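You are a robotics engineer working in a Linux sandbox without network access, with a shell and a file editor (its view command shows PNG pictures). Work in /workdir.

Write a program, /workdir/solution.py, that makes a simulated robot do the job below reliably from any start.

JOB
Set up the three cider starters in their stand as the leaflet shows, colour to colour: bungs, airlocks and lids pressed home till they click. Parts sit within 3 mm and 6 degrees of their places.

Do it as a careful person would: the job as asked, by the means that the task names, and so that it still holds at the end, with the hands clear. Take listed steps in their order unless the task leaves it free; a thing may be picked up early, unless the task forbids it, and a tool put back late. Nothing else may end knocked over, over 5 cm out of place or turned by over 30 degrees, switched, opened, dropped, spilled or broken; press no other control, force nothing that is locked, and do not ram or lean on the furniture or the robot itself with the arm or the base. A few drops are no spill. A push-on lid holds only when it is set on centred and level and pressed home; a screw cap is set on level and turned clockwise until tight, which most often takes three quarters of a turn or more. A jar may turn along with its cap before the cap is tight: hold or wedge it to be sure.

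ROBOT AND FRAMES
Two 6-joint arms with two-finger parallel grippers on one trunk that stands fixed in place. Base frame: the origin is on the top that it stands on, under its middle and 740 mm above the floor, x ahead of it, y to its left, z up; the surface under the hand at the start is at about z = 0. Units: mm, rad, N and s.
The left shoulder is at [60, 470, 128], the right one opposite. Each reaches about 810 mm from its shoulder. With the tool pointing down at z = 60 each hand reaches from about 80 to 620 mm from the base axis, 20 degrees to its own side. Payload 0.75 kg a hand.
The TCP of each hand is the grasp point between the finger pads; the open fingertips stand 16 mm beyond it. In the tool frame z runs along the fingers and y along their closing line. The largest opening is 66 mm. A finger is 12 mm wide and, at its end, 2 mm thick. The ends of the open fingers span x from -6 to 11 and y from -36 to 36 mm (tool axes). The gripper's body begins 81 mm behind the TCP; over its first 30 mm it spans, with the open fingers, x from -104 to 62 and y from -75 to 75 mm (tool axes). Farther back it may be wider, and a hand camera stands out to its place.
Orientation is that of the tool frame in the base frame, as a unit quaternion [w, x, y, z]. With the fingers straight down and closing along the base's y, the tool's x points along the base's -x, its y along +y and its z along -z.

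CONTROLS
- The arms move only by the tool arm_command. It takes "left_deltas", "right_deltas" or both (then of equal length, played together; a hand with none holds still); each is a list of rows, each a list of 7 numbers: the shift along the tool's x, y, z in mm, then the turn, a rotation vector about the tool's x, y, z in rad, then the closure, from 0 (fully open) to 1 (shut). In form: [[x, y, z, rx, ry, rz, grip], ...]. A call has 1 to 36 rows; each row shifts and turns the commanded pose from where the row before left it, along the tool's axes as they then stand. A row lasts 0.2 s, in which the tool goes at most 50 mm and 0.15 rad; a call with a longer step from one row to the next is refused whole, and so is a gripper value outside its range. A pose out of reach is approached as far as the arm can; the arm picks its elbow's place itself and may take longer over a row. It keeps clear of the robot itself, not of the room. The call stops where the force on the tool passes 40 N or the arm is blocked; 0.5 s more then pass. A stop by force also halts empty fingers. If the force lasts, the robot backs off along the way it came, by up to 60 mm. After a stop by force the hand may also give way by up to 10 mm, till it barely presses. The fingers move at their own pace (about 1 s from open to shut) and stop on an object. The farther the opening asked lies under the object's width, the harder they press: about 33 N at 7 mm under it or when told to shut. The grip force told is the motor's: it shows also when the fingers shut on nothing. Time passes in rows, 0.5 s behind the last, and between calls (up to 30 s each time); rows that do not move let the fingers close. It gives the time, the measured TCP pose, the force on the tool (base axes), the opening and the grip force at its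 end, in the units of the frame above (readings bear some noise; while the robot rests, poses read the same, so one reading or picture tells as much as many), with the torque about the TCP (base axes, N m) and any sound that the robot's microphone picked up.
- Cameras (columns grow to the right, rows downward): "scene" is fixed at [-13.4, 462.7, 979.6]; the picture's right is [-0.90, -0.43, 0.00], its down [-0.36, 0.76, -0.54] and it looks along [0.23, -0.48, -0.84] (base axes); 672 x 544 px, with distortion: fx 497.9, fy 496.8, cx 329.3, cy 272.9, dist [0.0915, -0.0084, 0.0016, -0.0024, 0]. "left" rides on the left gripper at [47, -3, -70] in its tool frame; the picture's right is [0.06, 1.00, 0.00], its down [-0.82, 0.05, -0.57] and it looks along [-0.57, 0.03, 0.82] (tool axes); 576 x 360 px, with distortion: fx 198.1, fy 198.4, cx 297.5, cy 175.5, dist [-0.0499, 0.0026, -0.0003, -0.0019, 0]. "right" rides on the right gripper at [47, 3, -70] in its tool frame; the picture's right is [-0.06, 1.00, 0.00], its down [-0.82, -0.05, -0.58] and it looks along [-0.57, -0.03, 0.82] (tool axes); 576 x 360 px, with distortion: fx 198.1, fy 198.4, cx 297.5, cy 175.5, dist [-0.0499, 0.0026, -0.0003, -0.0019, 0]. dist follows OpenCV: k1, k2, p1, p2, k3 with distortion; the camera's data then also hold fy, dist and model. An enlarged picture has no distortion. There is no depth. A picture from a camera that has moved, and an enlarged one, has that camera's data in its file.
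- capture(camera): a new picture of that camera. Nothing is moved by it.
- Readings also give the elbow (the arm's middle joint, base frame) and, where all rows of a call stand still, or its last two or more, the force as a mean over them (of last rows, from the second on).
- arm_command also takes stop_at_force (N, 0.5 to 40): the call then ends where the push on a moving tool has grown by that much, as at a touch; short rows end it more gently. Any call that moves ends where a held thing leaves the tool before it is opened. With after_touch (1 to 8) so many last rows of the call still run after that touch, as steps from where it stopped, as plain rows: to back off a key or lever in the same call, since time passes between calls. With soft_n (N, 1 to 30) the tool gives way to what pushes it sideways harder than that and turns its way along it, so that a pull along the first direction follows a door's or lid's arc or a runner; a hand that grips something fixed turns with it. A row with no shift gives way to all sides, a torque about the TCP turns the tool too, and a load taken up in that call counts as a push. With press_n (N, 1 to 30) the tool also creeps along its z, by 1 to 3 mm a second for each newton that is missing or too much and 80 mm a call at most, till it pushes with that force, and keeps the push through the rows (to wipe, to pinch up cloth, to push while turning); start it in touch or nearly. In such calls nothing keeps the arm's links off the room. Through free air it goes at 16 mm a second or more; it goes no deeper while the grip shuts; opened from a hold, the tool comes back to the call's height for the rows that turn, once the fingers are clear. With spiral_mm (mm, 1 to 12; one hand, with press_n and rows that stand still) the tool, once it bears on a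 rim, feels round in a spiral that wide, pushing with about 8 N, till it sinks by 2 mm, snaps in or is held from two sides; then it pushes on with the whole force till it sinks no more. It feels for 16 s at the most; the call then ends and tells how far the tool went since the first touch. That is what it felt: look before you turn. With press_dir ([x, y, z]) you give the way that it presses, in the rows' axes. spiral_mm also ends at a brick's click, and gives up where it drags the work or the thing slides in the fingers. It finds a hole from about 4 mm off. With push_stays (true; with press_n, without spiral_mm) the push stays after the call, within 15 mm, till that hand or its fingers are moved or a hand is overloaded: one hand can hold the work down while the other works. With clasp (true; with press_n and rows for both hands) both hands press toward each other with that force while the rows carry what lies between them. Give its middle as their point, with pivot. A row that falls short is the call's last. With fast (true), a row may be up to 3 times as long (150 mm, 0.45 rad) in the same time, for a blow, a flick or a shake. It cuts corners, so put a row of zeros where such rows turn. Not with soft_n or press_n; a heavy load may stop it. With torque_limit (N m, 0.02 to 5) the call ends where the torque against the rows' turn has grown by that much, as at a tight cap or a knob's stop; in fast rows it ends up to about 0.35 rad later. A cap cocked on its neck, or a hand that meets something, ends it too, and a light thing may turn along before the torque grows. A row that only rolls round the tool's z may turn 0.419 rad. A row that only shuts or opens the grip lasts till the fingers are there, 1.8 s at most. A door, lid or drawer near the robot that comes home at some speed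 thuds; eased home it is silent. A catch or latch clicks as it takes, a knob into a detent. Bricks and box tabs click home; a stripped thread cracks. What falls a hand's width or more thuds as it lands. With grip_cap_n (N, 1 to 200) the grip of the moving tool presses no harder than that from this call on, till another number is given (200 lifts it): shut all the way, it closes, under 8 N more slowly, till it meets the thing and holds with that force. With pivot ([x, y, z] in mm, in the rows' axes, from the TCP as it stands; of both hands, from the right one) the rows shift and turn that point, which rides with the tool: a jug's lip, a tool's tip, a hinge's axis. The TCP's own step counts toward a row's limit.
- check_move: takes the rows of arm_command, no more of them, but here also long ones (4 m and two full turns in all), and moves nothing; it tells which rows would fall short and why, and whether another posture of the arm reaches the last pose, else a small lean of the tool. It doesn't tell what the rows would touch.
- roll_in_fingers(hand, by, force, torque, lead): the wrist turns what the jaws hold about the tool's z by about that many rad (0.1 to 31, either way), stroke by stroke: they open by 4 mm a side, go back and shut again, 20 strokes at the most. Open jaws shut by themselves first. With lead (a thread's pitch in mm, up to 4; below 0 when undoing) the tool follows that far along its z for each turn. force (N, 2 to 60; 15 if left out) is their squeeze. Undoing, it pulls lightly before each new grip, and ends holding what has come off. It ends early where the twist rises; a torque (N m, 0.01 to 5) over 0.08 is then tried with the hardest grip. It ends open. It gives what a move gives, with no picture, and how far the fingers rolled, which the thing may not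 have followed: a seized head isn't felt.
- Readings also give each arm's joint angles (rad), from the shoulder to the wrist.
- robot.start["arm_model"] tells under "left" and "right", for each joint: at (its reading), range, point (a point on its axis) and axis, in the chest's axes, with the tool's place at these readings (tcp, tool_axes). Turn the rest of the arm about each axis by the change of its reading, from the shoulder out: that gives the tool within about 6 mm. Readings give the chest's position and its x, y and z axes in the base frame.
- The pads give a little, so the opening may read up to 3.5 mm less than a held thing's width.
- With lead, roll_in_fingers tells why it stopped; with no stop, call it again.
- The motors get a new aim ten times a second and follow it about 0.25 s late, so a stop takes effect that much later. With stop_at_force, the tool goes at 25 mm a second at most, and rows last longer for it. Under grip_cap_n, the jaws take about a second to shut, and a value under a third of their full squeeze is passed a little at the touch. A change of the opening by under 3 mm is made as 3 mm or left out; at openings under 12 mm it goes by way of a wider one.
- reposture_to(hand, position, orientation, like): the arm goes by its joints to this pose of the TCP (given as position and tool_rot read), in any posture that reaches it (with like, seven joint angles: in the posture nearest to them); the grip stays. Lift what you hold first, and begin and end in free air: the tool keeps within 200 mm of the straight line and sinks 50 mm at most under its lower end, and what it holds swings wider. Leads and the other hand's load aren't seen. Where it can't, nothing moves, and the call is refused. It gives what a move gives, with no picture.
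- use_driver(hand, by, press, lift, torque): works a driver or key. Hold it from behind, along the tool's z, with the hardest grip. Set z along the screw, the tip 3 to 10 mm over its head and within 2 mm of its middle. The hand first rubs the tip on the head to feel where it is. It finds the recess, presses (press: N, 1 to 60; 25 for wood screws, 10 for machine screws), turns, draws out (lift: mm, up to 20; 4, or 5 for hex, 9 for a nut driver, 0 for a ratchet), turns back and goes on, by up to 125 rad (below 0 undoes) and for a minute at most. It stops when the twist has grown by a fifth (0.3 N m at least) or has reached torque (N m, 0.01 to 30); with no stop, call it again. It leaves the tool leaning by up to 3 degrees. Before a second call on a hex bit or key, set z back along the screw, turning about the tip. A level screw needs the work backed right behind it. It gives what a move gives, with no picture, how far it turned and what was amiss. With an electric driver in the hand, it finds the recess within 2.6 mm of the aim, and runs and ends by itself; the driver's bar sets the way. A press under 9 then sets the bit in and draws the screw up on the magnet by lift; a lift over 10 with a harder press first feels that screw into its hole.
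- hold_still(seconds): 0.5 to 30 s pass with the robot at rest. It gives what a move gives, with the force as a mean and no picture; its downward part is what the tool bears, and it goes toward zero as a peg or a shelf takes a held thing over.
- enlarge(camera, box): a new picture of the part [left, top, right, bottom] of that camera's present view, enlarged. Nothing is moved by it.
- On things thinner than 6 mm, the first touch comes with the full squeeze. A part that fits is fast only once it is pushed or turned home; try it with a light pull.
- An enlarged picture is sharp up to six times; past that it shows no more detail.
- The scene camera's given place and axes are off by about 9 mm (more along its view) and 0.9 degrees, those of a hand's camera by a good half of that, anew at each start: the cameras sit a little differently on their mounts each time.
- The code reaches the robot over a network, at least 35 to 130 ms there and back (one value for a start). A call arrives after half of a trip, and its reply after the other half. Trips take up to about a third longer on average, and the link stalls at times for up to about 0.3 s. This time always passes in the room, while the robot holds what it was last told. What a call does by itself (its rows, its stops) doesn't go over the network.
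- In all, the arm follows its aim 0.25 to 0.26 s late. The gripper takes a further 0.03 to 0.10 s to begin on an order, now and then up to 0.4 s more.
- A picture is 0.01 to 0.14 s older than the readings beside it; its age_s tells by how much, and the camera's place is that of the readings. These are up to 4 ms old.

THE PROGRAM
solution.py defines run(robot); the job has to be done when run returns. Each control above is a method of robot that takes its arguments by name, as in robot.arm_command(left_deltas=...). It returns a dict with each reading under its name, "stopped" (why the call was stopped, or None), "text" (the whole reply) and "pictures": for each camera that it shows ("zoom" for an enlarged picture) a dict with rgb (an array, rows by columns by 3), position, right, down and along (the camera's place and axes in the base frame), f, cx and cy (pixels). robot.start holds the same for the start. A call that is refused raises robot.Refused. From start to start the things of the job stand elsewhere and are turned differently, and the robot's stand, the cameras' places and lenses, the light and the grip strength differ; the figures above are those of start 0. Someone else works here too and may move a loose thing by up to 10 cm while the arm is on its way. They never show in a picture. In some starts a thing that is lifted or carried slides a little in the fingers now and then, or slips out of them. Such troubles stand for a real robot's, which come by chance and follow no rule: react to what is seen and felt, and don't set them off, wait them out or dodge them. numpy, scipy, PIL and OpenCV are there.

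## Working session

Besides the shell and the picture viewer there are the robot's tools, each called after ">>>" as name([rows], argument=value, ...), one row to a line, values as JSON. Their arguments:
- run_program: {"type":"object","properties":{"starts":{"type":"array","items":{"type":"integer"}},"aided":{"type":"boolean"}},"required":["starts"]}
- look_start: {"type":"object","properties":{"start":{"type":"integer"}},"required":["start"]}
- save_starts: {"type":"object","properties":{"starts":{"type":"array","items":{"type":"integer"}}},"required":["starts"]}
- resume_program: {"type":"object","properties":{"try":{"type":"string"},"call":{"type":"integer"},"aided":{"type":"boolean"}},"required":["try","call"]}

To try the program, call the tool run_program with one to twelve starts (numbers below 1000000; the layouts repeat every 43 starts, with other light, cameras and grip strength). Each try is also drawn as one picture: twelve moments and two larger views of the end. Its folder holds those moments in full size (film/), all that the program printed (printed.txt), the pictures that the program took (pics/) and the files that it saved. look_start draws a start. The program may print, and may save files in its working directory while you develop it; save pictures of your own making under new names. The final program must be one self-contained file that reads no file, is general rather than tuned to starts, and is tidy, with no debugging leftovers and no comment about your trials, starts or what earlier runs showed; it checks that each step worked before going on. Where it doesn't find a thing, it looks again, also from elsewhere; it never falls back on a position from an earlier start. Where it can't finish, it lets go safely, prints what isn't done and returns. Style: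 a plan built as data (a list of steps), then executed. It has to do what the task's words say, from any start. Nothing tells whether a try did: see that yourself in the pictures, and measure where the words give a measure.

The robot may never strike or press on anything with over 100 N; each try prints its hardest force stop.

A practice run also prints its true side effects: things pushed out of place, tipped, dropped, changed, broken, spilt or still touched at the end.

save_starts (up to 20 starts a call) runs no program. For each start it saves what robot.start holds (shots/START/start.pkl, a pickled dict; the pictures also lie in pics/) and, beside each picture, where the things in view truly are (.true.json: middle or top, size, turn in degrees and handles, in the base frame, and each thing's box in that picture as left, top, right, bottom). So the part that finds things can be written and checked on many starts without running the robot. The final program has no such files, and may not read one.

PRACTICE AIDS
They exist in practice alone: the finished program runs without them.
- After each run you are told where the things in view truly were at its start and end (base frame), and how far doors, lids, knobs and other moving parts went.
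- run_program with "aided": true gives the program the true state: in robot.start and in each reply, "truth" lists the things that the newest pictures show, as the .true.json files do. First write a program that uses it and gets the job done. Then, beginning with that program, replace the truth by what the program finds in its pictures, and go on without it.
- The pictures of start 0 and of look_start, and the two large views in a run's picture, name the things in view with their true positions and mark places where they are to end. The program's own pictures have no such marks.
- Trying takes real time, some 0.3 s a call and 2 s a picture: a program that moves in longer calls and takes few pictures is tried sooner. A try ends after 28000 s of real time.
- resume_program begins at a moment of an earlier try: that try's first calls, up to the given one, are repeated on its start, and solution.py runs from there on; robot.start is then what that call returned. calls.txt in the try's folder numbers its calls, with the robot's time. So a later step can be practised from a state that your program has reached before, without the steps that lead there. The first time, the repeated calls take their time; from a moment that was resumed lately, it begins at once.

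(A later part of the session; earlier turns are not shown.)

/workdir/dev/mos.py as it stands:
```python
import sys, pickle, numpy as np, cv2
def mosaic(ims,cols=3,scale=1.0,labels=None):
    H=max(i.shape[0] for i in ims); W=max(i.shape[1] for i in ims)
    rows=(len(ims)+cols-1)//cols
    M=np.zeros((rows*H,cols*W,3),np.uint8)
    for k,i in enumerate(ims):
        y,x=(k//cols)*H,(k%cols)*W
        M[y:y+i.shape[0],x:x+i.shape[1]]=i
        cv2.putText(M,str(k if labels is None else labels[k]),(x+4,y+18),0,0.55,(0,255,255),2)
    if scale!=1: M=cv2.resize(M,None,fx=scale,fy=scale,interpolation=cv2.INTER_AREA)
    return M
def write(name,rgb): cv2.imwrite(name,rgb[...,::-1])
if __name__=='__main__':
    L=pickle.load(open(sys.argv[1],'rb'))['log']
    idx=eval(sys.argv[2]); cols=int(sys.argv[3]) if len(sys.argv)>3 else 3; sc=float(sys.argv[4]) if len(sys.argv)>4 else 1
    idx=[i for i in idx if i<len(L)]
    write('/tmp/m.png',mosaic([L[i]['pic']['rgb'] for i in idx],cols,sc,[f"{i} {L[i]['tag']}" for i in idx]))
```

```bash
cd /workdir && sed -n 1,260p src/20_vision.py
```

```text
# ------------------------------------------------------------------ shapes

def rings(*profile):
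    """Points on circles about z, given as (radius, height)."""
    t = np.linspace(0, 2 * np.pi, 48, endpoint=False)
    return np.vstack([np.c_[r * np.cos(t), r * np.sin(t), np.full(len(t), z)] for r, z in profile])


@dataclass
class Edge:
    """A feature to look for: a convex body's outline, or with `inner` a line that has that point inside."""
    points: np.ndarray
    ink: str = "own"
    inner: np.ndarray = None
    seen_from: str = None      # "side", "above" or "below", if the body hides the line from elsewhere

    def moved(self, shift=0, scale=1):
        inner = None if self.inner is None else self.inner * scale + shift
        return replace(self, points=self.points * scale + shift, inner=inner)


def rim(radius, z, seen_from=None):
    points = rings((radius, z))
    return Edge(np.r_[points, points[:1]], "any", np.array([0, 0, z]), seen_from)


def finger_edges(opening):
    line = np.array([[14.9, 17.6, -20], [7.7, 1.5, 16], [7.7, 0, 16], [-2.3, 0, 16], [-15.2, 3.6, -20]])
    line = line + Y * opening / 2
    return [Edge(line * [1, s, 1], "dark", (line[0] + line[4]) * [0.5, 0.5 * s, 0.5]) for s in (1, -1)]


SOCKETS = {"yellow": -95.0, "green": 0.0, "red": 95.0}
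OUTLINES = {
    "stand": [Edge(grid([-150, 150], [-48, 48], [-16, 16]), "wood")]
    + [Edge(grid([x - 35, x + 35], [-46, -35], [16.2]), colour) for colour, x in SOCKETS.items()],
    "bottle": [Edge(rings((26, -57), (26, 16.5)), "any"), Edge(rings((28.2, -25), (28.2, 5)), "any"),
               rim(28.2, -25, "side"), rim(28.2, 4.5, "side"), rim(26, 16.5, "side")],
    "bung": [Edge(rings((16.5, -1.2), (16.5, 11.8), (15.3, 13))), Edge(rings((10.3, -13.2), (11.7, -10), (11.7, -1.2))),
             rim(4.4, 11.8, "above")],
    "airlock": [Edge(rings((16.8, -13.1), (16.8, 33))), Edge(rings((2.9, -33), (4, -30), (4, -13.1)))],
    "bell": [Edge(rings((10.9, -16.9), (10.9, 16), (9.8, 16.9))), rim(8.6, -16.9, "below")],
    "lid": [Edge(rings((20.5, -5.5), (20.5, 4.5), (19.5, 5.5))), rim(17.5, -5.5, "below")],
}
CLOSE_UPS = dict(OUTLINES, **{
    "stand": OUTLINES["stand"] + [rim(31, 16).moved([x, 4, 0]) for x in SOCKETS.values()],
    "bottle": [Edge(rings((28, -25), (28, 19)), "any"), rim(12, 60), rim(17, 61)] + OUTLINES["bottle"][2:],
})
LYING_BOTTLE = [Edge(rings((28, -61), (28, 19)), "any"), Edge(rings((15.5, 43), (17, 53), (17, 61)), "any"),
                *OUTLINES["bottle"][2:]]
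# What shows of a starter, by its topmost part, over its foot on the table.
COLUMN = Edge(rings((16.5, 130), (16.8, 144), (16.8, 190)))
STARTERS = {
    "bottle": [edge.moved(FITTINGS["bottle"].height * Z) for edge in CLOSE_UPS["bottle"]],
    "bung": [OUTLINES["bung"][0].moved(FITTINGS["bung"].height * Z), rim(4.4, 142.8, "above")],
    "airlock": [COLUMN, rim(14.3, 190), rim(16.8, 190, "side")],
    "bell": [COLUMN, rim(14.3, 190), rim(16.8, 190, "side")],
    "lid": [COLUMN, OUTLINES["lid"][0].moved(FITTINGS["lid"].height * Z)],
}
# How things can rest on the table, as (degrees of tilt, height of the middle); the usual way comes first.
RESTS = {
    "stand": [(0, 16)], "holder": [(0, 13)], "leaflet": [(0, 0)],
    "bottle": [(0, 61), (90, 28)],
    "bung": [(0, 13), (90, 16.5), (180, 13), (63, 15.2)],
    "airlock": [(90, 17), (180, 33)],
    "bell": [(0, 17), (90, 11), (180, 17)],
    "lid": [(0, 5.5), (90, 20.5), (180, 5.5)],
}
# The cells of the table, and what the fixtures look like from above: their height, probes (ink, weight,
# points), the yaws to try and the score that they have to reach.
TABLE = (span(-160, 840), span(-900, 900))
PATTERNS = {
    "stand": (32, [*((colour, 0.25, grid(span(x - 30, x + 30), [-42, -39])) for colour, x in SOCKETS.items()),
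                   ("wood", 0.25, grid(span(-140, 140, 8), [-28, 40])),
                   ("wood", -0.25, grid(span(-140, 140, 8), [-66, 66]))], span(0, 357, 3), 0.55),
    "holder": (26, [("level", 1, grid(span(-80, 80), [-17, -13, 13, 17])),
                    ("level", -0.8, grid(span(-80, 80), [-27, 27])),
                    ("level", 0.6, grid([-80, -72, -28, 28, 72, 80], span(-12, 12))),
                    ("level", -0.2, grid([-90, 90], span(-16, 16))),
                    ("level", -0.6, grid([-55, 0, 55], [0]))], span(0, 175, 5), 0.5),
    "leaflet": (0, [("white", 1, grid([6, 14], span(-200, 200, 8))),
                    ("white", -1, grid([-6, -14], span(-200, 200, 8))),
                    ("table", 0.5, grid([-14, 14], [-230, -220, 220, 230])),
                    ("table", 0.5, grid([-14], span(-200, 200, 8)))], span(-40, 40, 2), 0.9),
}
LEAFLET_LEAN = 0.33


def close_up(kind, pose):
    return LYING_BOTTLE if kind == "bottle" and tilt(pose) > 0.8 else CLOSE_UPS[kind]


# ------------------------------------------------------------------ vision

class View:
    """One picture, its camera's pose, and how strongly each pixel shows each colour ("ink")."""

    def __init__(self, picture, light=None):
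        self.rgb = np.asarray(picture["rgb"])
        self.size = np.array(self.rgb.shape[1::-1])
        axes = np.c_[picture["right"], picture["down"], picture["along"]]
        self.pose = frame(picture["position"], Rotation.from_matrix(axes).as_matrix())
        self.focal = np.array([picture["f"], picture.get("fy", picture["f"])])
        self.middle = np.array([picture["cx"], picture["cy"]])
        self.distortion = picture.get("dist", [0] * 5)
        self.enlarged = not any(self.distortion)
        self.lenient = False   # whether any contrast may stand in for a faint colour
        self.light = self.table_light() if light is None else light
        self.ink = self.inks()

    def shades(self):
        smooth = cv2.GaussianBlur(self.rgb.astype(np.float32), (0, 0), 0.8) + 4
        red, green, blue = np.moveaxis(smooth, 2, 0)
        return np.log(red / green), np.log(blue / green), green

    def table_light(self):
        """The table's tint and brightness, against which all colours are judged."""
        a, b, level = self.shades()
        table = (a > 0) & (a < 0.3) & (b < -0.15) & (b > -0.5) & (level > 0.55 * np.percentile(level, 85))
        table |= table.sum() < 500
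        return np.array([np.median(c[table]) for c in (a, b, level)], np.float32)

    def inks(self):
        a, b, level = self.shades()
        a, b, level = a - self.light[0], b - self.light[1], level / self.light[2]
        ink = {
            "red": ramp(a, 0.2, 0.5) * ramp(b, -0.2, 0) * ramp(level * np.exp(a), 0.22, 0.4),
            "green": ramp(-a, 0.2, 0.4) * ramp(-b, -0.2, -0.05),
            "yellow": ramp(-b, 0.12, 0.36) * ramp(-abs(a - 0.06), -0.3, -0.15),
            "white": ramp(b, 0.05, 0.17) * ramp(level, 0.4, 0.6) * ramp(-abs(a + 0.1), -0.25, -0.15),
            "wood": ramp(-level, -0.75, -0.55) * ramp(a, -0.05, 0.05),
            "table": ramp(-abs(a), -0.14, -0.08) * ramp(-abs(b), -0.16, -0.09) * ramp(level, 0.4, 0.55),
        }
        ink["level"] = ramp(level / cv2.GaussianBlur(level, (0, 0), 12), 0.6, 1.4)
        ink["juice"] = np.maximum.reduce([ramp(-b, 0.1, 0.3), ink["red"], ink["green"]])
        ink["dark"] = ramp(-level, -0.65, -0.42) * (1 - ink["juice"]) * ramp(-a, -0.2, -0.08)
        dark = cv2.morphologyEx(np.uint8(ink["dark"] > 0.6), cv2.MORPH_OPEN, np.ones((5, 5)))
        _, labels = cv2.connectedComponents(dark)
        fingers = np.isin(labels, np.r_[labels[-1], labels[:, 0], labels[:, -1]]) & (labels > 0)
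        ink["blocked"] = cv2.dilate(np.uint8(fingers), np.ones((7, 7)))
        return {name: (value * 255.0).astype(np.uint8) for name, value in ink.items()}

    def distort(self, flat):
        k1, k2, p1, p2, _ = self.distortion
        x, y = flat[..., 0], flat[..., 1]
        r = np.minimum(x * x + y * y, 6)
        skewed = np.stack([2 * p1 * x * y + p2 * (r + 2 * x * x), p1 * (r + 2 * y * y) + 2 * p2 * x * y], -1)
        return flat * (1 + k1 * r + k2 * r * r)[..., None] + skewed

    def local(self, points):
        return (points - origin(self.pose)) @ self.pose[:3, :3]

    def project(self, points):
        local = self.local(points)
        flat = np.clip(local[..., :2] / np.maximum(local[..., 2:], 1e-3), -4, 4)
        return self.distort(flat) * self.focal + self.middle

    def ground(self, pixel, z):
        """Where the ray through a pixel meets the height z; None if it does not go down."""
        flat = seen = (np.asarray(pixel) - self.middle) / self.focal
        for _ in range(8):
            flat = flat + seen - self.distort(flat)
        ray = unit(self.pose[:3, :3] @ np.r_[flat, 1])
        return origin(self.pose) + ray * (z - self.pose[2, 3]) / ray[2] if ray[2] < -0.2 else None

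    def sample(self, image, pixels):
        flat = pixels.reshape(-1, 2).astype(np.float32)
        padded = np.resize(flat, (len(flat) // 1024 + 1, 1024, 2))
        values = cv2.remap(image, padded, None, cv2.INTER_LINEAR, borderMode=cv2.BORDER_REPLICATE)
        return values.reshape(-1, *image.shape[2:])[:len(flat)].reshape(pixels.shape[:-1] + image.shape[2:]) / 255.0

    def inside(self, pixels):
        return ((pixels > 3) & (pixels < self.size - 4)).all(-1)

    def sees(self, pixels):
        return self.inside(pixels) & (self.sample(self.ink["blocked"], pixels) < 0.5)

    def hull(self, edge, pose):
        """The corners of a convex body's outline; None if it reaches behind the camera."""
        local = self.local(place(pose, edge.points))
        if local[:, 2].min() < 8:
            return None
        flat = (local[:, :2] / local[:, 2:] * 500).astype(np.float32)
        return edge.points[cv2.convexHull(flat, returnPoints=False)[:, 0]]

    def contour(self, edges, colour, pose):
        """Points along a shape's edges: (ink, points in the shape's frame, pixels, outward normals)."""
        found = []
        hulls = [None if e.inner is not None else self.hull(e, pose) for e in edges]
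        for edge, hull in zip(edges, hulls):
            if edge.inner is None and hull is None:
                continue
            line = edge.points if hull is None else np.r_[hull, hull[:1]]
            local = self.local(place(pose, line))
            depth = np.maximum(local[:, 2:], 8)
            run = np.r_[0, np.cumsum(norm(np.diff(local[:, :2] / depth, axis=0)))] * self.focal[0]
            count = int(np.clip(run[-1] / 2.5, 12, 140))
            at = (np.arange(count) + 0.5) * run[-1] / count
            k = np.clip(np.searchsorted(run, at) - 1, 0, len(line) - 2)
            share = ((at - run[k]) / np.maximum(run[k + 1] - run[k], 1e-9))[:, None]
            share = share * depth[k] / (share * depth[k] + (1 - share) * depth[k + 1])
            points = line[k] + share * (line[k + 1] - line[k])
            pixels = self.project(place(pose, points))
            along = unit(self.project(place(pose, points + 0.05 * unit(line[k + 1] - line[k]))) - pixels)
            normals = along[:, ::-1] * [1, -1]
            keep = self.inside(pixels)
            if hull is None:
                outward = self.project(place(pose, points + 0.01 * (points - edge.inner))) - pixels
                normals = normals * np.sign((normals * outward).sum(1))[:, None]
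                if edge.seen_from:
                    sight = unit(place(inverse(pose), origin(self.pose)[None]) - points)
                    keep &= {"side": (unit(points - edge.inner) * sight).sum(1) > 0.02,
                             "above": sight[:, 2] > 0.45, "below": sight[:, 2] < -0.45}[edge.seen_from]
            for other, body in zip(edges, hulls):
                if hull is not None and body is not None and other is not edge and other.ink == edge.ink:
                    polygon = self.project(place(pose, body)).astype(np.float32)
                    keep &= [cv2.pointPolygonTest(polygon, tuple(p), True) < -1.0 for p in pixels]
            found.append((colour if edge.ink == "own" else edge.ink, points, pixels, normals, keep))
        return found

    def step(self, ink, pixels, normals, width=2.0):
        """How much the ink falls off across the given contour points."""
        def fall(image):
            return self.sample(image, pixels - normals * width) - self.sample(image, pixels + normals * width)

        if ink == "any":
            return np.minimum(norm(fall(self.rgb)) * 1000 / self.light[2], 1)
        if self.lenient and ink in COLOURS + ("white",):
            return np.maximum(fall(self.ink[ink]), self.step("any", pixels, normals, width) / 2)
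        return fall(self.ink[ink])

    def nearest_edges(self, ink, pixels, normals, reach):
        """The offsets along the normals to the edges in the picture, and which of them are clear."""
        offsets = np.arange(-reach, reach + 0.1, 0.5)
        across = normals[:, None]
        line = pixels[:, None] + across * offsets[:, None]
        strength = sum(self.step(ink, line, across, width) for width in (1.0, 2.0)) / 2
        best = np.argmax(strength * (1 - 0.4 * (offsets / reach) ** 2), 1)
        offset = offsets[best]
        for _ in range(2):
            line = pixels[:, None] + across * (offset[:, None] + span(-3, 3, 0.5))[..., None]
            colours = self.sample(self.rgb, line)
            outer = colours[:, -3:].mean(1, keepdims=True)
            contrast = colours[:, :3].mean(1, keepdims=True) - outer
            share = np.clip(((colours - outer) * contrast).sum(2) / ((contrast ** 2).sum(2) + 1e-9), 0, 1)
            offset = offset + np.clip((share.sum(1) - 6.5) / 2, -1, 1)
        return offset, (strength.max(1) > 0.25) & (norm(contrast[:, 0]) * 255 > 0.07 * self.light[2])

    def trace(self, edges, colour, pose, reach):
        """Matches a shape's contour: (points, pixels found, normals, points in sight, points in all)."""
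        parts, in_sight, total = [np.zeros((0, 7))], 0, 0
        for ink, points, pixels, normals, keep in self.contour(edges, colour, pose):
            total += (keep | ~self.inside(pixels)).sum()
            if ink != "dark":
                keep = keep & self.sees(pixels)
            if keep.any():
                points, pixels, normals = points[keep], pixels[keep], normals[keep]
                offset, clear = self.nearest_edges(ink, pixels, normals, reach)
                parts.append(np.c_[points, pixels + normals * offset[:, None], normals][clear])
```

```bash
cd /workdir && cat dev/fits.py dev/lib.py | head -120; ls runs/028_start23 runs/028_start23/pics | head -20; ls runs/028_start23/pics | wc -l; ls runs/025_start43 runs/026_start97
```

```text
# usage: fits.py RUN "cond(i,tag)" cols scale [nofit] -> /tmp/m.png ; draws last fit on each picture
import sys; sys.path.insert(0,'/workdir/dev')
from lib import *
ims=[]
for run in sys.argv[1].split(','):
    D=loadlog('/workdir/runs/'+run); L=D['log']
    for i,e in enumerate(L):
        if not e['reply'].get('pictures'): continue
        tag=e['tag']; zoom=e['name']=='enlarge'
        if not eval(sys.argv[2]): continue
        pic=list(e['reply']['pictures'].values())[0]; im=np.array(pic['rgb']).copy()
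        if e.get('fits') and len(sys.argv)<6:
            f=max(e['fits'],key=lambda f:f['support']); v=View(pic,f['light']); v.pose=f['pose']
            draw(im,v,[Edge(*x) for x in f['edges']],f['colour'],f['fit'])
        cv2.putText(im,'%s %d %s'%(run[4:],i+1,tag),(4,14),0,0.5,(0,0,255),1)
        ims.append(im)
print(len(ims))
s=float(sys.argv[4]); cols=int(sys.argv[3])
ims=[cv2.resize(i,(int(576*s),int(360*s)),interpolation=cv2.INTER_AREA) for i in ims[:24]]
while len(ims)%cols: ims.append(ims[0]*0)
cv2.imwrite('/tmp/m.png',np.vstack([np.hstack(ims[k:k+cols]) for k in range(0,len(ims),cols)])[...,::-1])
import sys, pickle, glob, time, numpy as np, cv2
sys.path.insert(0,'/workdir/dev')
from mos import mosaic, write
for _f in sorted(glob.glob('/workdir/src/*.py')):
    exec(compile(open(_f).read(),_f,'exec'))
class FakeRobot:
    def __init__(s,start): s.start=start
def load(path):
    D=pickle.load(open(path,'rb')); robot=FakeRobot(D['start'])
    arms={h:Arm(robot,h) for h in HANDS}; views=[]
    for e in D['log']:
        v=View(e['pic']); a=arms[e['cam']]
        v.arm,v.q,v.tag,v.opening=a,e['q'],e['tag'],e['w']; v.pose=a.camera_pose(v.q); views.append(v)
    return robot,arms,views
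def inkpic(v):
    im=np.zeros(v.rgb.shape,np.float32)
    for n,c in dict(table=(70,60,40),wood=(120,60,0),dark=(0,0,90),white=(255,255,255),red=(255,0,0),green=(0,255,0),yellow=(255,255,0)).items():
        w=v.ink[n][...,None]/255.; im=im*(1-w)+w*np.array(c)
    return im.astype(np.uint8)
def truth_list(start):
    out=[]
    for t in start['truth']:
        n=t['name']; w=n.split()
        kind={'bottle stand':'stand','float bell':'bell','airlock holder':'holder','leaflet':'leaflet'}.get(n) or {'bottle':'bottle','bung':'bung','airlock':'airlock','lid':'lid'}[w[-1]]
        out.append((kind,w[0] if w[0] in COLOURS else ('white' if kind=='bell' else None),t))
    return out
def draw(im,v,edges,colour,pose,c=(255,0,255),S=1):
    for ink,pts,px,nr,keep in v.contour(edges,colour,pose):
        for p in px[keep]: cv2.circle(im,tuple(np.round((p+.5)*S-.5).astype(int)),0 if S==1 else 1,c,-1)
def load_cal(path):
    r,arms,V=load(path+'/log.pkl'); C=pickle.load(open(path+'/cal.pkl','rb'))
    for h,a in arms.items(): a.errors=C['errors'][h]
    for v in V: v.pose=v.arm.camera_pose(v.q)
    return r,arms,V,C['G']
exec(open('/workdir/dev/rec.py').read())
class Replay:
    """plays back a recorded log"""
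    class Refused(Exception): pass
        D=loadlog(path); s.start=D['start']; s.log=D['log']; s.i=0; s.D=D
    def __getattr__(s,name):
        def f(**k):
            if name=='arm_command':
                j=s.i
                while j<len(s.log)-1 and s.log[j]['name']==name: j+=1
                while s.log[j]['name']!=name: j-=1
                return s.log[j]['reply']
            while s.log[s.i]['name']!=name: s.i+=1
            s.i+=1; return s.log[s.i-1]['reply']
        return f
def logview(L,i,light=None):
    e=L[i]
    if e['name']=='enlarge' and light is None:
        k=max(k for k in range(i) if L[k]['name']=='capture'); light=View(list(L[k]['reply']['pictures'].values())[0]).light
    v=View(list(e['reply']['pictures'].values())[0],light); v.pose=e['pose']; return v
def loadlog(path):
    D=pickle.load(open(path+'/log.pkl','rb'))
    for e in D['log']:
        for p in e['reply'].get('pictures',{}).values():
            if 'jpg' in p: p['rgb']=cv2.imdecode(p.pop('jpg'),cv2.IMREAD_COLOR)
    return D
def cached(path):
    C=pickle.load(open(path,'rb')); V=[View(p) for p in C['pics']]
    for v,p in zip(V,C['poses']): v.pose=p
    return V,[(k,c,place(inverse(C['G']),np.array([t['centre']],float))[0],t) for k,c,t in C['T']]
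def wrap(a): return (a+np.pi)%(2*np.pi)-np.pi
runs/028_start23:
calls.txt
film
film.png
pics
printed.txt
solution.py

runs/028_start23/pics:
000_left.json
000_left.png
000_right.json
000_right.png
000_scene.json
000_scene.png
008_left.json
008_left.png
009_zoom.json
009_zoom.png
013_left.json
374
runs/025_start43:
calls.txt
film
film.png
log.pkl
pics
printed.txt
solution.py
trace.txt

runs/026_start97:
calls.txt
film
film.png
log.pkl
pics
printed.txt
solution.py
trace.txt
```

```bash
cd /workdir && cat dev/full.py; cat src/40_arm.py
```

```text
# ---- dev instrumentation
import json
DEV=type('D',(),{})(); DEV.R=None; DEV.G=frame(); DEV.lines=[]; DEV.truth={}; DEV.seen=[]
def note(*a):
    DEV.lines.append('%4d t%4.0f '%(len(DEV.R.log),DEV.R.t)+' '.join(str(x) for x in a))
def true_of(t,near=None):
    for e in DEV.R.log[:-12:-1]:
        c=[x for k,cc,x in truth_list(e['reply']) if (k,cc)==(t.kind,t.colour)]
        if c:
            x=min(c,key=lambda x:0 if near is None else norm(np.array(x['centre'])-near))
            return np.array(x['centre']),x['tilt']
    return np.full(3,np.nan),-1
def vs(t,pose):
    if pose is None: return 'lost'
    p=origin(DEV.G@pose); c,tilt=true_of(t,p)
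    return 'est-true %s tilt %.0f/%s true %s'%((p-c).round(1),np.degrees(np.arccos(np.clip(pose[2,2],-1,1))),tilt,c)
def wrap_(cls,name,before=None,after=None):
    f=getattr(cls,name)
    def g(self,*a,**k):
        if before: before(self,*a,**k)
        try: r=f(self,*a,**k)
        except Trouble as e:
            if after and name.startswith('see_'): after(self,None,*a,**k)
            raise
        if after: after(self,r,*a,**k)
        return r
    setattr(cls,name,g)
_fit=fit_shape
def fit_shape(views,edges,colour,guess,*a,**k):
    r=_fit(views,edges,colour,guess,*a,**k); DEV.fit=r
    if DEV.R and DEV.R.tag and len(views)==1 and DEV.R.log[-1]['name'] in('capture','enlarge') and DEV.inside:
        DEV.R.log[-1].setdefault('fits',[]).append(dict(pose=views[0].pose,edges=[(e.points,e.ink,e.inner,e.seen_from) for e in edges],colour=colour,guess=guess,fit=r.pose,support=r.support,blocked=np.packbits(views[0].ink['blocked']>0),light=views[0].light))
    return r
DEV.inside=False
def tag(s): DEV.R.tag=s; DEV.inside=True
def sup():
    DEV.inside=False; F=DEV.R.log[-1].get('fits') or [dict(support=-1)]
    return 'sup %.2f/%.2f'%(F[0]['support'],max(f['support'] for f in F))
def lean_(hand): return round(np.degrees(np.arctan2(-hand[2,0],-hand[2,2])))
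wrap_(Job,'see_part',lambda s,a,t,r:(tag('part %s'%t),setattr(DEV,'p0',t.pose)),lambda s,f,a,t,r:note('  see_part',t,sup(),'moved',None if t.pose is None else gap(DEV.p0,t.pose)[:3].round(1),vs(t,t.pose)))
wrap_(Job,'see_held',lambda s,a:(tag('held %s'%a.held),setattr(DEV,'p0',a.in_hand)),lambda s,f,a:note('  see_held',a.held,sup(),'w',a.opening,'dG',(origin(a.in_hand)-origin(DEV.p0)).round(1),np.degrees(swing(axis(DEV.p0),axis(a.in_hand))).round(0),vs(a.held,a.pose@a.in_hand)))
wrap_(Job,'see_stand',lambda s,a:tag('stand'),lambda s,f,a:note('  see_stand',sup(),vs(s.world.stand,s.world.stand.pose)))
wrap_(Job,'see_starter',lambda s,a,c:(tag('top %s'%s.world.starter(c)[-1]),setattr(DEV,'top',s.world.starter(c)[-1]),setattr(DEV,'p0',s.world.feet[c])),lambda s,f,a,c:note('  see_starter',DEV.top,sup(),'moved',(s.world.feet[c]-DEV.p0).round(1),vs(DEV.top,DEV.top.pose)))
for n in ('pick','finish','search'): wrap_(Job,n,lambda s,t,*a,n=n:(note(n.upper(),t,*a),setattr(DEV.R,'tag',n+' '+str(t))))
wrap_(Job,'put',lambda s,a,*r:(note('PUT',a.held,*r,a.name,'lean',a.grip.lean,lean_(inverse(a.in_hand))),setattr(DEV.R,'tag','put '+str(a.held))))
class Abort(BaseException): pass
DEV.mishaps=0; DEV.limit=10; DEV.tmax=2600
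def _rec(s,a):
    if a.name!='left': return
    DEV.inside=False
    note('RECOVER',sys.exc_info()[1]); DEV.mishaps+=1
    if not isinstance(sys.exc_info()[1],Trouble): print(traceback.format_exc()[-900:])
    if DEV.mishaps>=DEV.limit: raise Abort()
wrap_(Job,'recover',_rec)
def _time(s,*a,**k):
    if DEV.R.t>DEV.tmax: raise Abort()
wrap_(Job,'travel',_time)
wrap_(Job,'travel',None,lambda s,r,a,g:note('  at',a.name,origin(a.pose).round(0),'q',a.q.round(2),'miss',gap(a.true_pose(g),a.pose)[:3].round(1)))
wrap_(Arm,'descend',None,lambda s,r,p,h:note('    descend',h[-1],'miss',gap(nudge(p,h[-1]*Z),s.pose)[:3].round(1),np.degrees(gap(p,s.pose)[3:]).round(1)))
def _sunk(s,r,p,st,push=0.):
    e=DEV.R.log[-1]['reply']; t=s.held
    note('    sink %.1f push %.0f'%(st,push),'off',gap(p,s.pose)[:3].round(1),np.degrees(gap(p,s.pose)[3:]).round(1),'Fz',e[s.name+'_force'][2],e.get('heard',''))
wrap_(Arm,'sink',None,_sunk)
wrap_(Job,'spot_part',lambda s,a,v,t:tag('spot %s'%t),lambda s,f,a,v,t:note('  spot',t,sup(),'lost' if t.lost else vs(t,t.pose)))
wrap_(Job,'see_table',lambda s,a:setattr(DEV.R,'tag','table'))
_bell=bell_showing
def bell_showing(v,f):
    r=_bell(v,f); note('    white',r); return r
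def _cmd(s,r,rows,**k):
    if r['stopped'] or r.get('heard'): note('    !!',s.name,r['stopped'],r.get('heard'),'F',r[s.name+'_force'],'w',s.opening)
wrap_(Arm,'command',None,_cmd)
def _surveyed(w,r): DEV.G=check_world(w,dict(truth=list({(x['name'],tuple(x['centre'])):x for e in DEV.R.log for x in e['reply'].get('truth') or []}.values())))
wrap_(World,'first_survey',None,_surveyed)
import sys
_run=run
def run(robot):
    R=DEV.R=Rec(robot)
    try: _run(R)
    except Abort: print('ABORT')
    except Exception: print(traceback.format_exc()[-1500:])
    finally:
        print('calls',len(R.log),'t',R.t)
        open('trace.txt','w').write('\n'.join(DEV.lines)+'\n')
        for e in R.log:
            for p in e['reply'].get('pictures',{}).values(): p['jpg']=cv2.imencode('.webp',np.asarray(p.pop('rgb')),[cv2.IMWRITE_WEBP_QUALITY,95])[1]
        R.save(G=DEV.G)

# -------------------------------------------------------------------- arms

class Arm:
    """One arm: its readings, its calibration and its moves.  `pose` is where the hand truly is."""

    # Expected size of the errors that calibration finds: the arm's base (shift, turn), five joint
    # offsets, four joints' sag, two link lengths and the camera's mount (shift, turn).
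    ERROR_SPREAD = np.r_[[6, 6, 3], np.radians([0.4, 0.4, 1.5]), np.radians([1, 1, 3, 3, 3]),
                         np.radians([0.15] * 4), [0.7, 0.7], [6, 6, 6], np.radians([0.7] * 3)]
    STIFFNESS = np.array([43, 265, 227, 10.4, 37, 10.4]) * 1000
    PUSHES = (0, 3.5, 7, 10.5, 14, 17.5, 21, 25, 30, 36)
    MAX_ROWS = 36

    def __init__(self, robot, name):
        self.robot, self.name = robot, name
        self.side = 1 if name == "left" else -1
        self.chain = Chain(robot.start["arm_model"][name], np.array(robot.start["chest position"]))
        self.errors = np.zeros(len(self.ERROR_SPREAD))
        self.closure = 0.0
        self.grip, self.held, self.in_hand = None, None, None
        self.astray = False    # the held part sits far from its place in the grip, or it is not known how
        self.clicked = False
        self.lead = np.zeros(6)
        self.take(robot.start)
        self.wide = View(robot.start["pictures"][name])
        self.mount = inverse(self.pose) @ self.wide.pose

    def take(self, reply):
        """Keeps the readings of a reply."""
        w, x, y, z = reply[self.name + "_tool_rot"]
        reading = frame(reply[self.name + "_position"], Rotation.from_quat([x, y, z, w]).as_matrix())
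        q = self.chain.angles(reply[self.name + "_joint angles"])
        for _ in range(2):
            slope = self.chain.jacobian(q) * np.array([10] * 3 + [1500] * 3)[:, None]
            miss = gap(self.chain.pose(q), reading) * np.array([10] * 3 + [1500] * 3)
            q = q + np.linalg.solve(slope.T @ slope + np.eye(6) * 500 ** 2, slope.T @ miss)
        self.q = q
        self.opening = reply[self.name + "_gripper_width"]

    def true_pose(self, q, errors=None):
        """Where the hand is at these joint readings."""
        e = self.errors if errors is None else errors
        pose, axes, points = self.chain.links(q)
        levers = np.cross(axes, origin(pose)[..., None, :] - points)[..., 1:5, 2] / 300
        slip = np.zeros(np.broadcast_shapes(np.shape(q), e[..., :6].shape))
        slip[..., 1:] += e[..., 6:11]
        slip[..., 1:5] += e[..., 11:15] * levers
        pose, _, points = self.chain.links(q + slip)
        stretch = (unit(np.diff(points[..., 1:4, :], axis=-2)) * e[..., 15:17, None]).sum(-2)
        tilt = frame(self.chain.shoulder + e[..., :3], rot(e[..., 3:6]))
        return tilt @ frame(stretch - self.chain.shoulder) @ pose

    def camera_in_hand(self, errors=None):
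        e = self.errors if errors is None else errors
        return frame(origin(self.mount) + e[..., 17:20], rot(e[..., 20:23]) @ self.mount[:3, :3])

    def camera_pose(self, q, errors=None):
        return self.true_pose(q, errors) @ self.camera_in_hand(errors)

    @property
    def pose(self):
        return self.true_pose(self.q)

    def joints(self, pose, flipped=False):
        """The joint readings at which the hand truly has these poses; NaN where out of reach."""
        e = self.errors
        base = frame(self.chain.shoulder + e[:3], rot(e[3:6])) @ frame(-self.chain.shoulder)
        return self.chain.solve(inverse(base) @ pose, flipped) - np.r_[0, e[6:11]]

    def exact_joints(self, pose, near):
        """The joint readings for one pose, in the posture of the readings `near`."""
        q = np.array(near)
        weights = np.array([1] * 3 + [150] * 3)
        for _ in range(6):
            slope = self.chain.jacobian(q) * weights[:, None]
            miss = gap(self.true_pose(q), pose) * weights
            q = q + np.clip(np.linalg.solve(slope.T @ slope + np.eye(6) * 25, slope.T @ miss), -0.3, 0.3)
        return q

    def call(self, control, **arguments):
        try:
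            return getattr(self.robot, control)(**arguments)
        except self.robot.Refused as refusal:
            raise Trouble(refusal) from None

    def command(self, rows, **options):
        reply = self.call("arm_command", **{self.name + "_deltas": np.asarray(rows, float).tolist()}, **options)
        self.take(reply)
        self.clicked |= any(sound in str(reply.get("heard")) for sound in ("snap", "click"))
        return reply

    def softness(self, q):
        """How far each joint sags, and how far it trails its command before it moves."""
        reach = norm((origin(self.chain.pose(q)) - self.chain.shoulder)[..., :2])[..., None] / 1000
        shoulder = np.eye(6)[1] * reach
        return ([0, 0, 7, 0, 0, 0] + 39 * shoulder) / 1000, ([3, 7, 5, 1.5, 2, 2] + 22 * shoulder) / 1000

    def give(self, q):
        """How far the hand gives way to each newton of a vertical push."""
        slope = self.chain.jacobian(q)
        return norm((slope[..., :3, :] * slope[..., 2:3, :] / self.STIFFNESS).sum(-1))

    def steps(self, path):
        """The shifts and turns, along the tool's axes, that lead from one set of joint angles to the next."""
        poses = self.chain.pose(path)
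        steps = inverse(poses[:-1]) @ poses[1:]
        return np.c_[origin(steps), rotvec(steps[:, :3, :3])]

    def strides(self, path):
        """How many rows each of those steps takes at the top speed."""
        steps = self.steps(path)
        return np.maximum(norm(steps[:, :3]) / 32, norm(steps[:, 3:]) / 0.1)

    def follow(self, goals, pace=1.0, push=None):
        """Turns the joints evenly to each goal in turn; `pace` is the share of the top speed.

        The command leads each joint by its stiction and, in touch with something, by what a downward `push` takes."""
        start, (sag, stiction) = self.q, self.softness(self.q)
        lead = np.clip(self.lead, -stiction, stiction)
        load, wanted = self.lead - lead, -(push or 0) * self.chain.jacobian(start)[2] / self.STIFFNESS
        aims = [start + self.lead - sag]
        for goal in goals:
            lead = np.where(abs(goal - start) > 0.0008, np.sign(goal - start) * self.softness(goal)[1], lead)
            ends = [q + lead + extra - self.softness(q)[0] for q, extra in ((start, load), (goal, wanted))]
            count = max(12 * self.strides(np.linspace(*ends, 13)).max(), abs(goal - start).max() / 0.13)
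            first, *others = np.linspace(*ends, int(count / pace) + 2)[1:]
            aims += [*np.linspace(aims[-1], first, int(self.strides([aims[-1], first])[0] / 1.3) + 2)[1:], *others]
            start, load = goal, wanted
        rows = np.c_[self.steps(aims), np.full(len(aims) - 1, self.closure)]
        for part in np.array_split(rows, -(-len(rows) // self.MAX_ROWS)):
            reply = self.command(part)
            if reply["stopped"] or any("out of reach" in key for key in reply):
                self.lead = np.zeros(6)
                raise Trouble((reply["stopped"] or "the %s arm cannot get there" % self.name).split(";")[0])
        self.lead = lead if push is None else start + lead + load - self.q

    def carry(self, goals):
        """Passes through joint waypoints, gently with a load, and comes to rest."""
        if len(goals):
            self.follow(goals, 0.6 if self.held else 1.0)
            self.wait()

    def go(self, poses, pace=0.3, push=None):
        """Moves the hand through poses nearby."""
        self.follow([self.exact_joints(pose, self.q) for pose in poses], pace, push)

    def glide(self, pose, pace=0.5):
        """Moves the hand along a straight line."""
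        way = gap(self.pose, pose)
        if norm(way[3:]) > 0.6:
            raise Trouble("the %s hand would have to turn too far" % self.name)
        shares = np.linspace(0, 1, int(norm(way[:3]) / 40) + 2)[1:, None]
        self.go(nudge(self.pose, way[:3] * shares, way[3:] * shares), pace)

    def descend(self, pose, heights):
        """Comes straight down towards a pose by way of these heights, and makes up for each miss."""
        for height in heights:
            self.glide(nudge(pose, height * Z), 0.4)
        for most in (20, 8, 8, 8):
            miss = origin(pose) + heights[-1] * Z - origin(self.pose)
            if norm(miss[:2]) < 1.0 and abs(miss[2]) < 1.5:
                break
            if miss[2] < -most:
                raise Trouble("something is in the way of the %s hand" % self.name)
            self.go([nudge(self.pose, 0.8 * miss)])

    def sink(self, pose, step, push=0.0):
        """Goes a step down the vertical through a pose, against whatever is there.  Gives the height left."""
        miss = 0.6 * gap(self.pose, pose)
        self.go([nudge(self.pose, np.r_[miss[:2], -step], miss[3:])], 0.3, push)
        return self.pose[2, 3] - pose[2, 3]

    def lower(self, pose, height, push):
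        """Sinks towards a height above a pose until it is there or something bears the hand.  Gives the height left."""
        left = self.pose[2, 3] - pose[2, 3]
        for _ in range(12):
            before, left = left, self.sink(pose, np.clip(left - height, 1, 6), push)
            if left < height + 0.7 or before - left < 0.7:
                break
        return left

    def push_home(self, pose, hardest):
        """Pushes down harder and harder until a click is heard, the push is stopped, or nothing is there."""
        with suppress(Trouble):
            for push in self.PUSHES:
                left = self.pose[2, 3] - pose[2, 3]
                if not self.clicked and push <= hardest and left > -8:
                    self.sink(pose, np.clip(left, 1, 1 if push else 6), push)

    def rise(self):
        self.glide(nudge(self.pose, HOVER * Z))
        self.wait()

    def relax(self):
        self.follow([self.q], 0.5, 0.0)

    def wait(self, **options):
        self.command([[0] * 6 + [self.closure]], **options)

    def set_opening(self, opening, squeeze=200):
        self.closure = float(np.clip(1 - opening / 66, 0, 1))
        self.wait(grip_cap_n=squeeze)

    def look(self, box=None):
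        """A picture from the hand's camera, whole or enlarged."""
        if box is None:
            view = self.wide = View(self.call("capture", camera=self.name)["pictures"][self.name])
        else:
            reply = self.call("enlarge", camera=self.name, box=[int(b) for b in box])
            view = View(reply["pictures"]["zoom"], self.wide.light)
        view.arm, view.q, view.pose = self, self.q, self.camera_pose(self.q)
        return view

    def zoom(self, points, lenient=True):
        """An enlarged picture that holds the given points; the fingers are masked."""
        wide = self.wide
        pixels = wide.project(place(wide.pose @ inverse(self.camera_pose(self.q)), points))
        half = np.clip((np.ptp(pixels, axis=0) / 2 / wide.size).max() + 0.04, 0.12, 0.5) * wide.size
        middle = np.clip((pixels.min(0) + pixels.max(0)) / 2, half, wide.size - half)
        view = self.look(np.r_[middle - half, middle + half])
        view.lenient = lenient
        view.ink["blocked"][:] = 0
        fingers = np.split(finger_balls(self.opening), 2)
        view.block([Edge(finger[finger[:, 2] > -40, :3]) for finger in fingers], self.pose)
        return view

    def grips(self):
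        return -8 < self.opening - self.grip.width < 3

    def hold(self, thing, pose):
        """Notes that a thing is between the fingers, at this pose in the hand."""
        along = axis(pose)
        across = unit(np.cross(Y + X / 1000, along))
        self.held, self.in_hand = thing, frame(origin(pose), np.c_[across, np.cross(along, across), along])

    def aim(self, pose):
        """The hand's pose that brings the held thing to a pose with the least turn."""
        now = self.pose @ self.in_hand
        return frame(origin(pose), rot(swing(axis(now), axis(pose))) @ now[:3, :3]) @ inverse(self.in_hand)
```

```bash
cd /workdir && export OMP_NUM_THREADS=1 OPENBLAS_NUM_THREADS=1 && grep -n "top .*airlock\|see_starter.*airlock" runs/025_start43/trace.txt | head; python3 dev/fits.py 025_start43,025_start44 "zoom and tag.startswith('top') and ('airlock' in tag or 'bell' in tag)" 4 0.8 nofit; grep -n "bell" src/80_plan.py src/20_vision.py
```

```text
202: 490 t 597   see_starter yellow airlock sup 0.54/0.54 moved [ 0.3  0.5 -0.7] est-true [0.4 1.4 1. ] tilt 0/0 true [ 308. -125.  157.]
225: 532 t 651   see_starter green airlock sup 0.89/0.89 moved [ 0.9  1.6 -0.2] est-true [0.3 2.  1.4] tilt 0/0 true [ 219. -160.  157.]
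249: 577 t 704   see_starter red airlock sup 0.81/0.81 moved [0.1 1.5 0.2] est-true [0.3 1.5 2.3] tilt 0/0 true [ 130. -195.  157.]
260: 601 t 729   see_starter yellow airlock sup 0.76/0.76 moved [-1.4 -0.9 -2. ] est-true [-1.   0.5 -0.9] tilt 0/0 true [ 308. -125.  157.]
270: 621 t 749   see_starter yellow airlock sup -1.00/-1.00 moved [ 2.8  0.7 -3.3] est-true [ 1.8  1.2 -4.2] tilt 0/0 true [ 308. -125.  157.]
278: 637 t 766   see_starter yellow airlock sup 0.76/0.76 moved [-2.4  0.9  3.5] est-true [-0.6  2.1 -0.8] tilt 0/0 true [ 308. -125.  157.]
297: 675 t 804   see_starter green airlock sup 0.95/0.95 moved [-0.8 -1.3  1.7] est-true [0.5 0.7 3.1] tilt 0/0 true [ 218. -160.  157.]
315: 712 t 842   see_starter red airlock sup 0.93/0.93 moved [-1.6 -1.4 -0.1] est-true [-1.4  0.2  2.2] tilt 0/0 true [ 130. -195.  157.]
28
src/80_plan.py:39:    "bell": grips(STEEP, 22, 38, 10, height=13, depth=11, lowest=7),
src/80_plan.py:47:    "bell": grips(TURNING, 22, 38, 10, height=0, depth=9),
src/80_plan.py:54:    "bell": grips({90: np.inf, -90: np.inf}, 34, 46, 10, height=0, depth=8, roll=np.pi / 2),
src/20_vision.py:43:    "bell": [Edge(rings((10.9, -16.9), (10.9, 16), (9.8, 16.9))), rim(8.6, -16.9, "below")],
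src/20_vision.py:58:    "bell": [COLUMN, rim(14.3, 190), rim(16.8, 190, "side")],
src/20_vision.py:67:    "bell": [(0, 17), (90, 11), (180, 17)],
src/20_vision.py:368:    for kind in ("bell",) if colour == "white" else ("bung", "airlock", "lid"):
src/20_vision.py:415:def bell_showing(view, foot):
src/20_vision.py:416:    """How white the place of a starter's bell looks; None if the view does not reach down there."""
```

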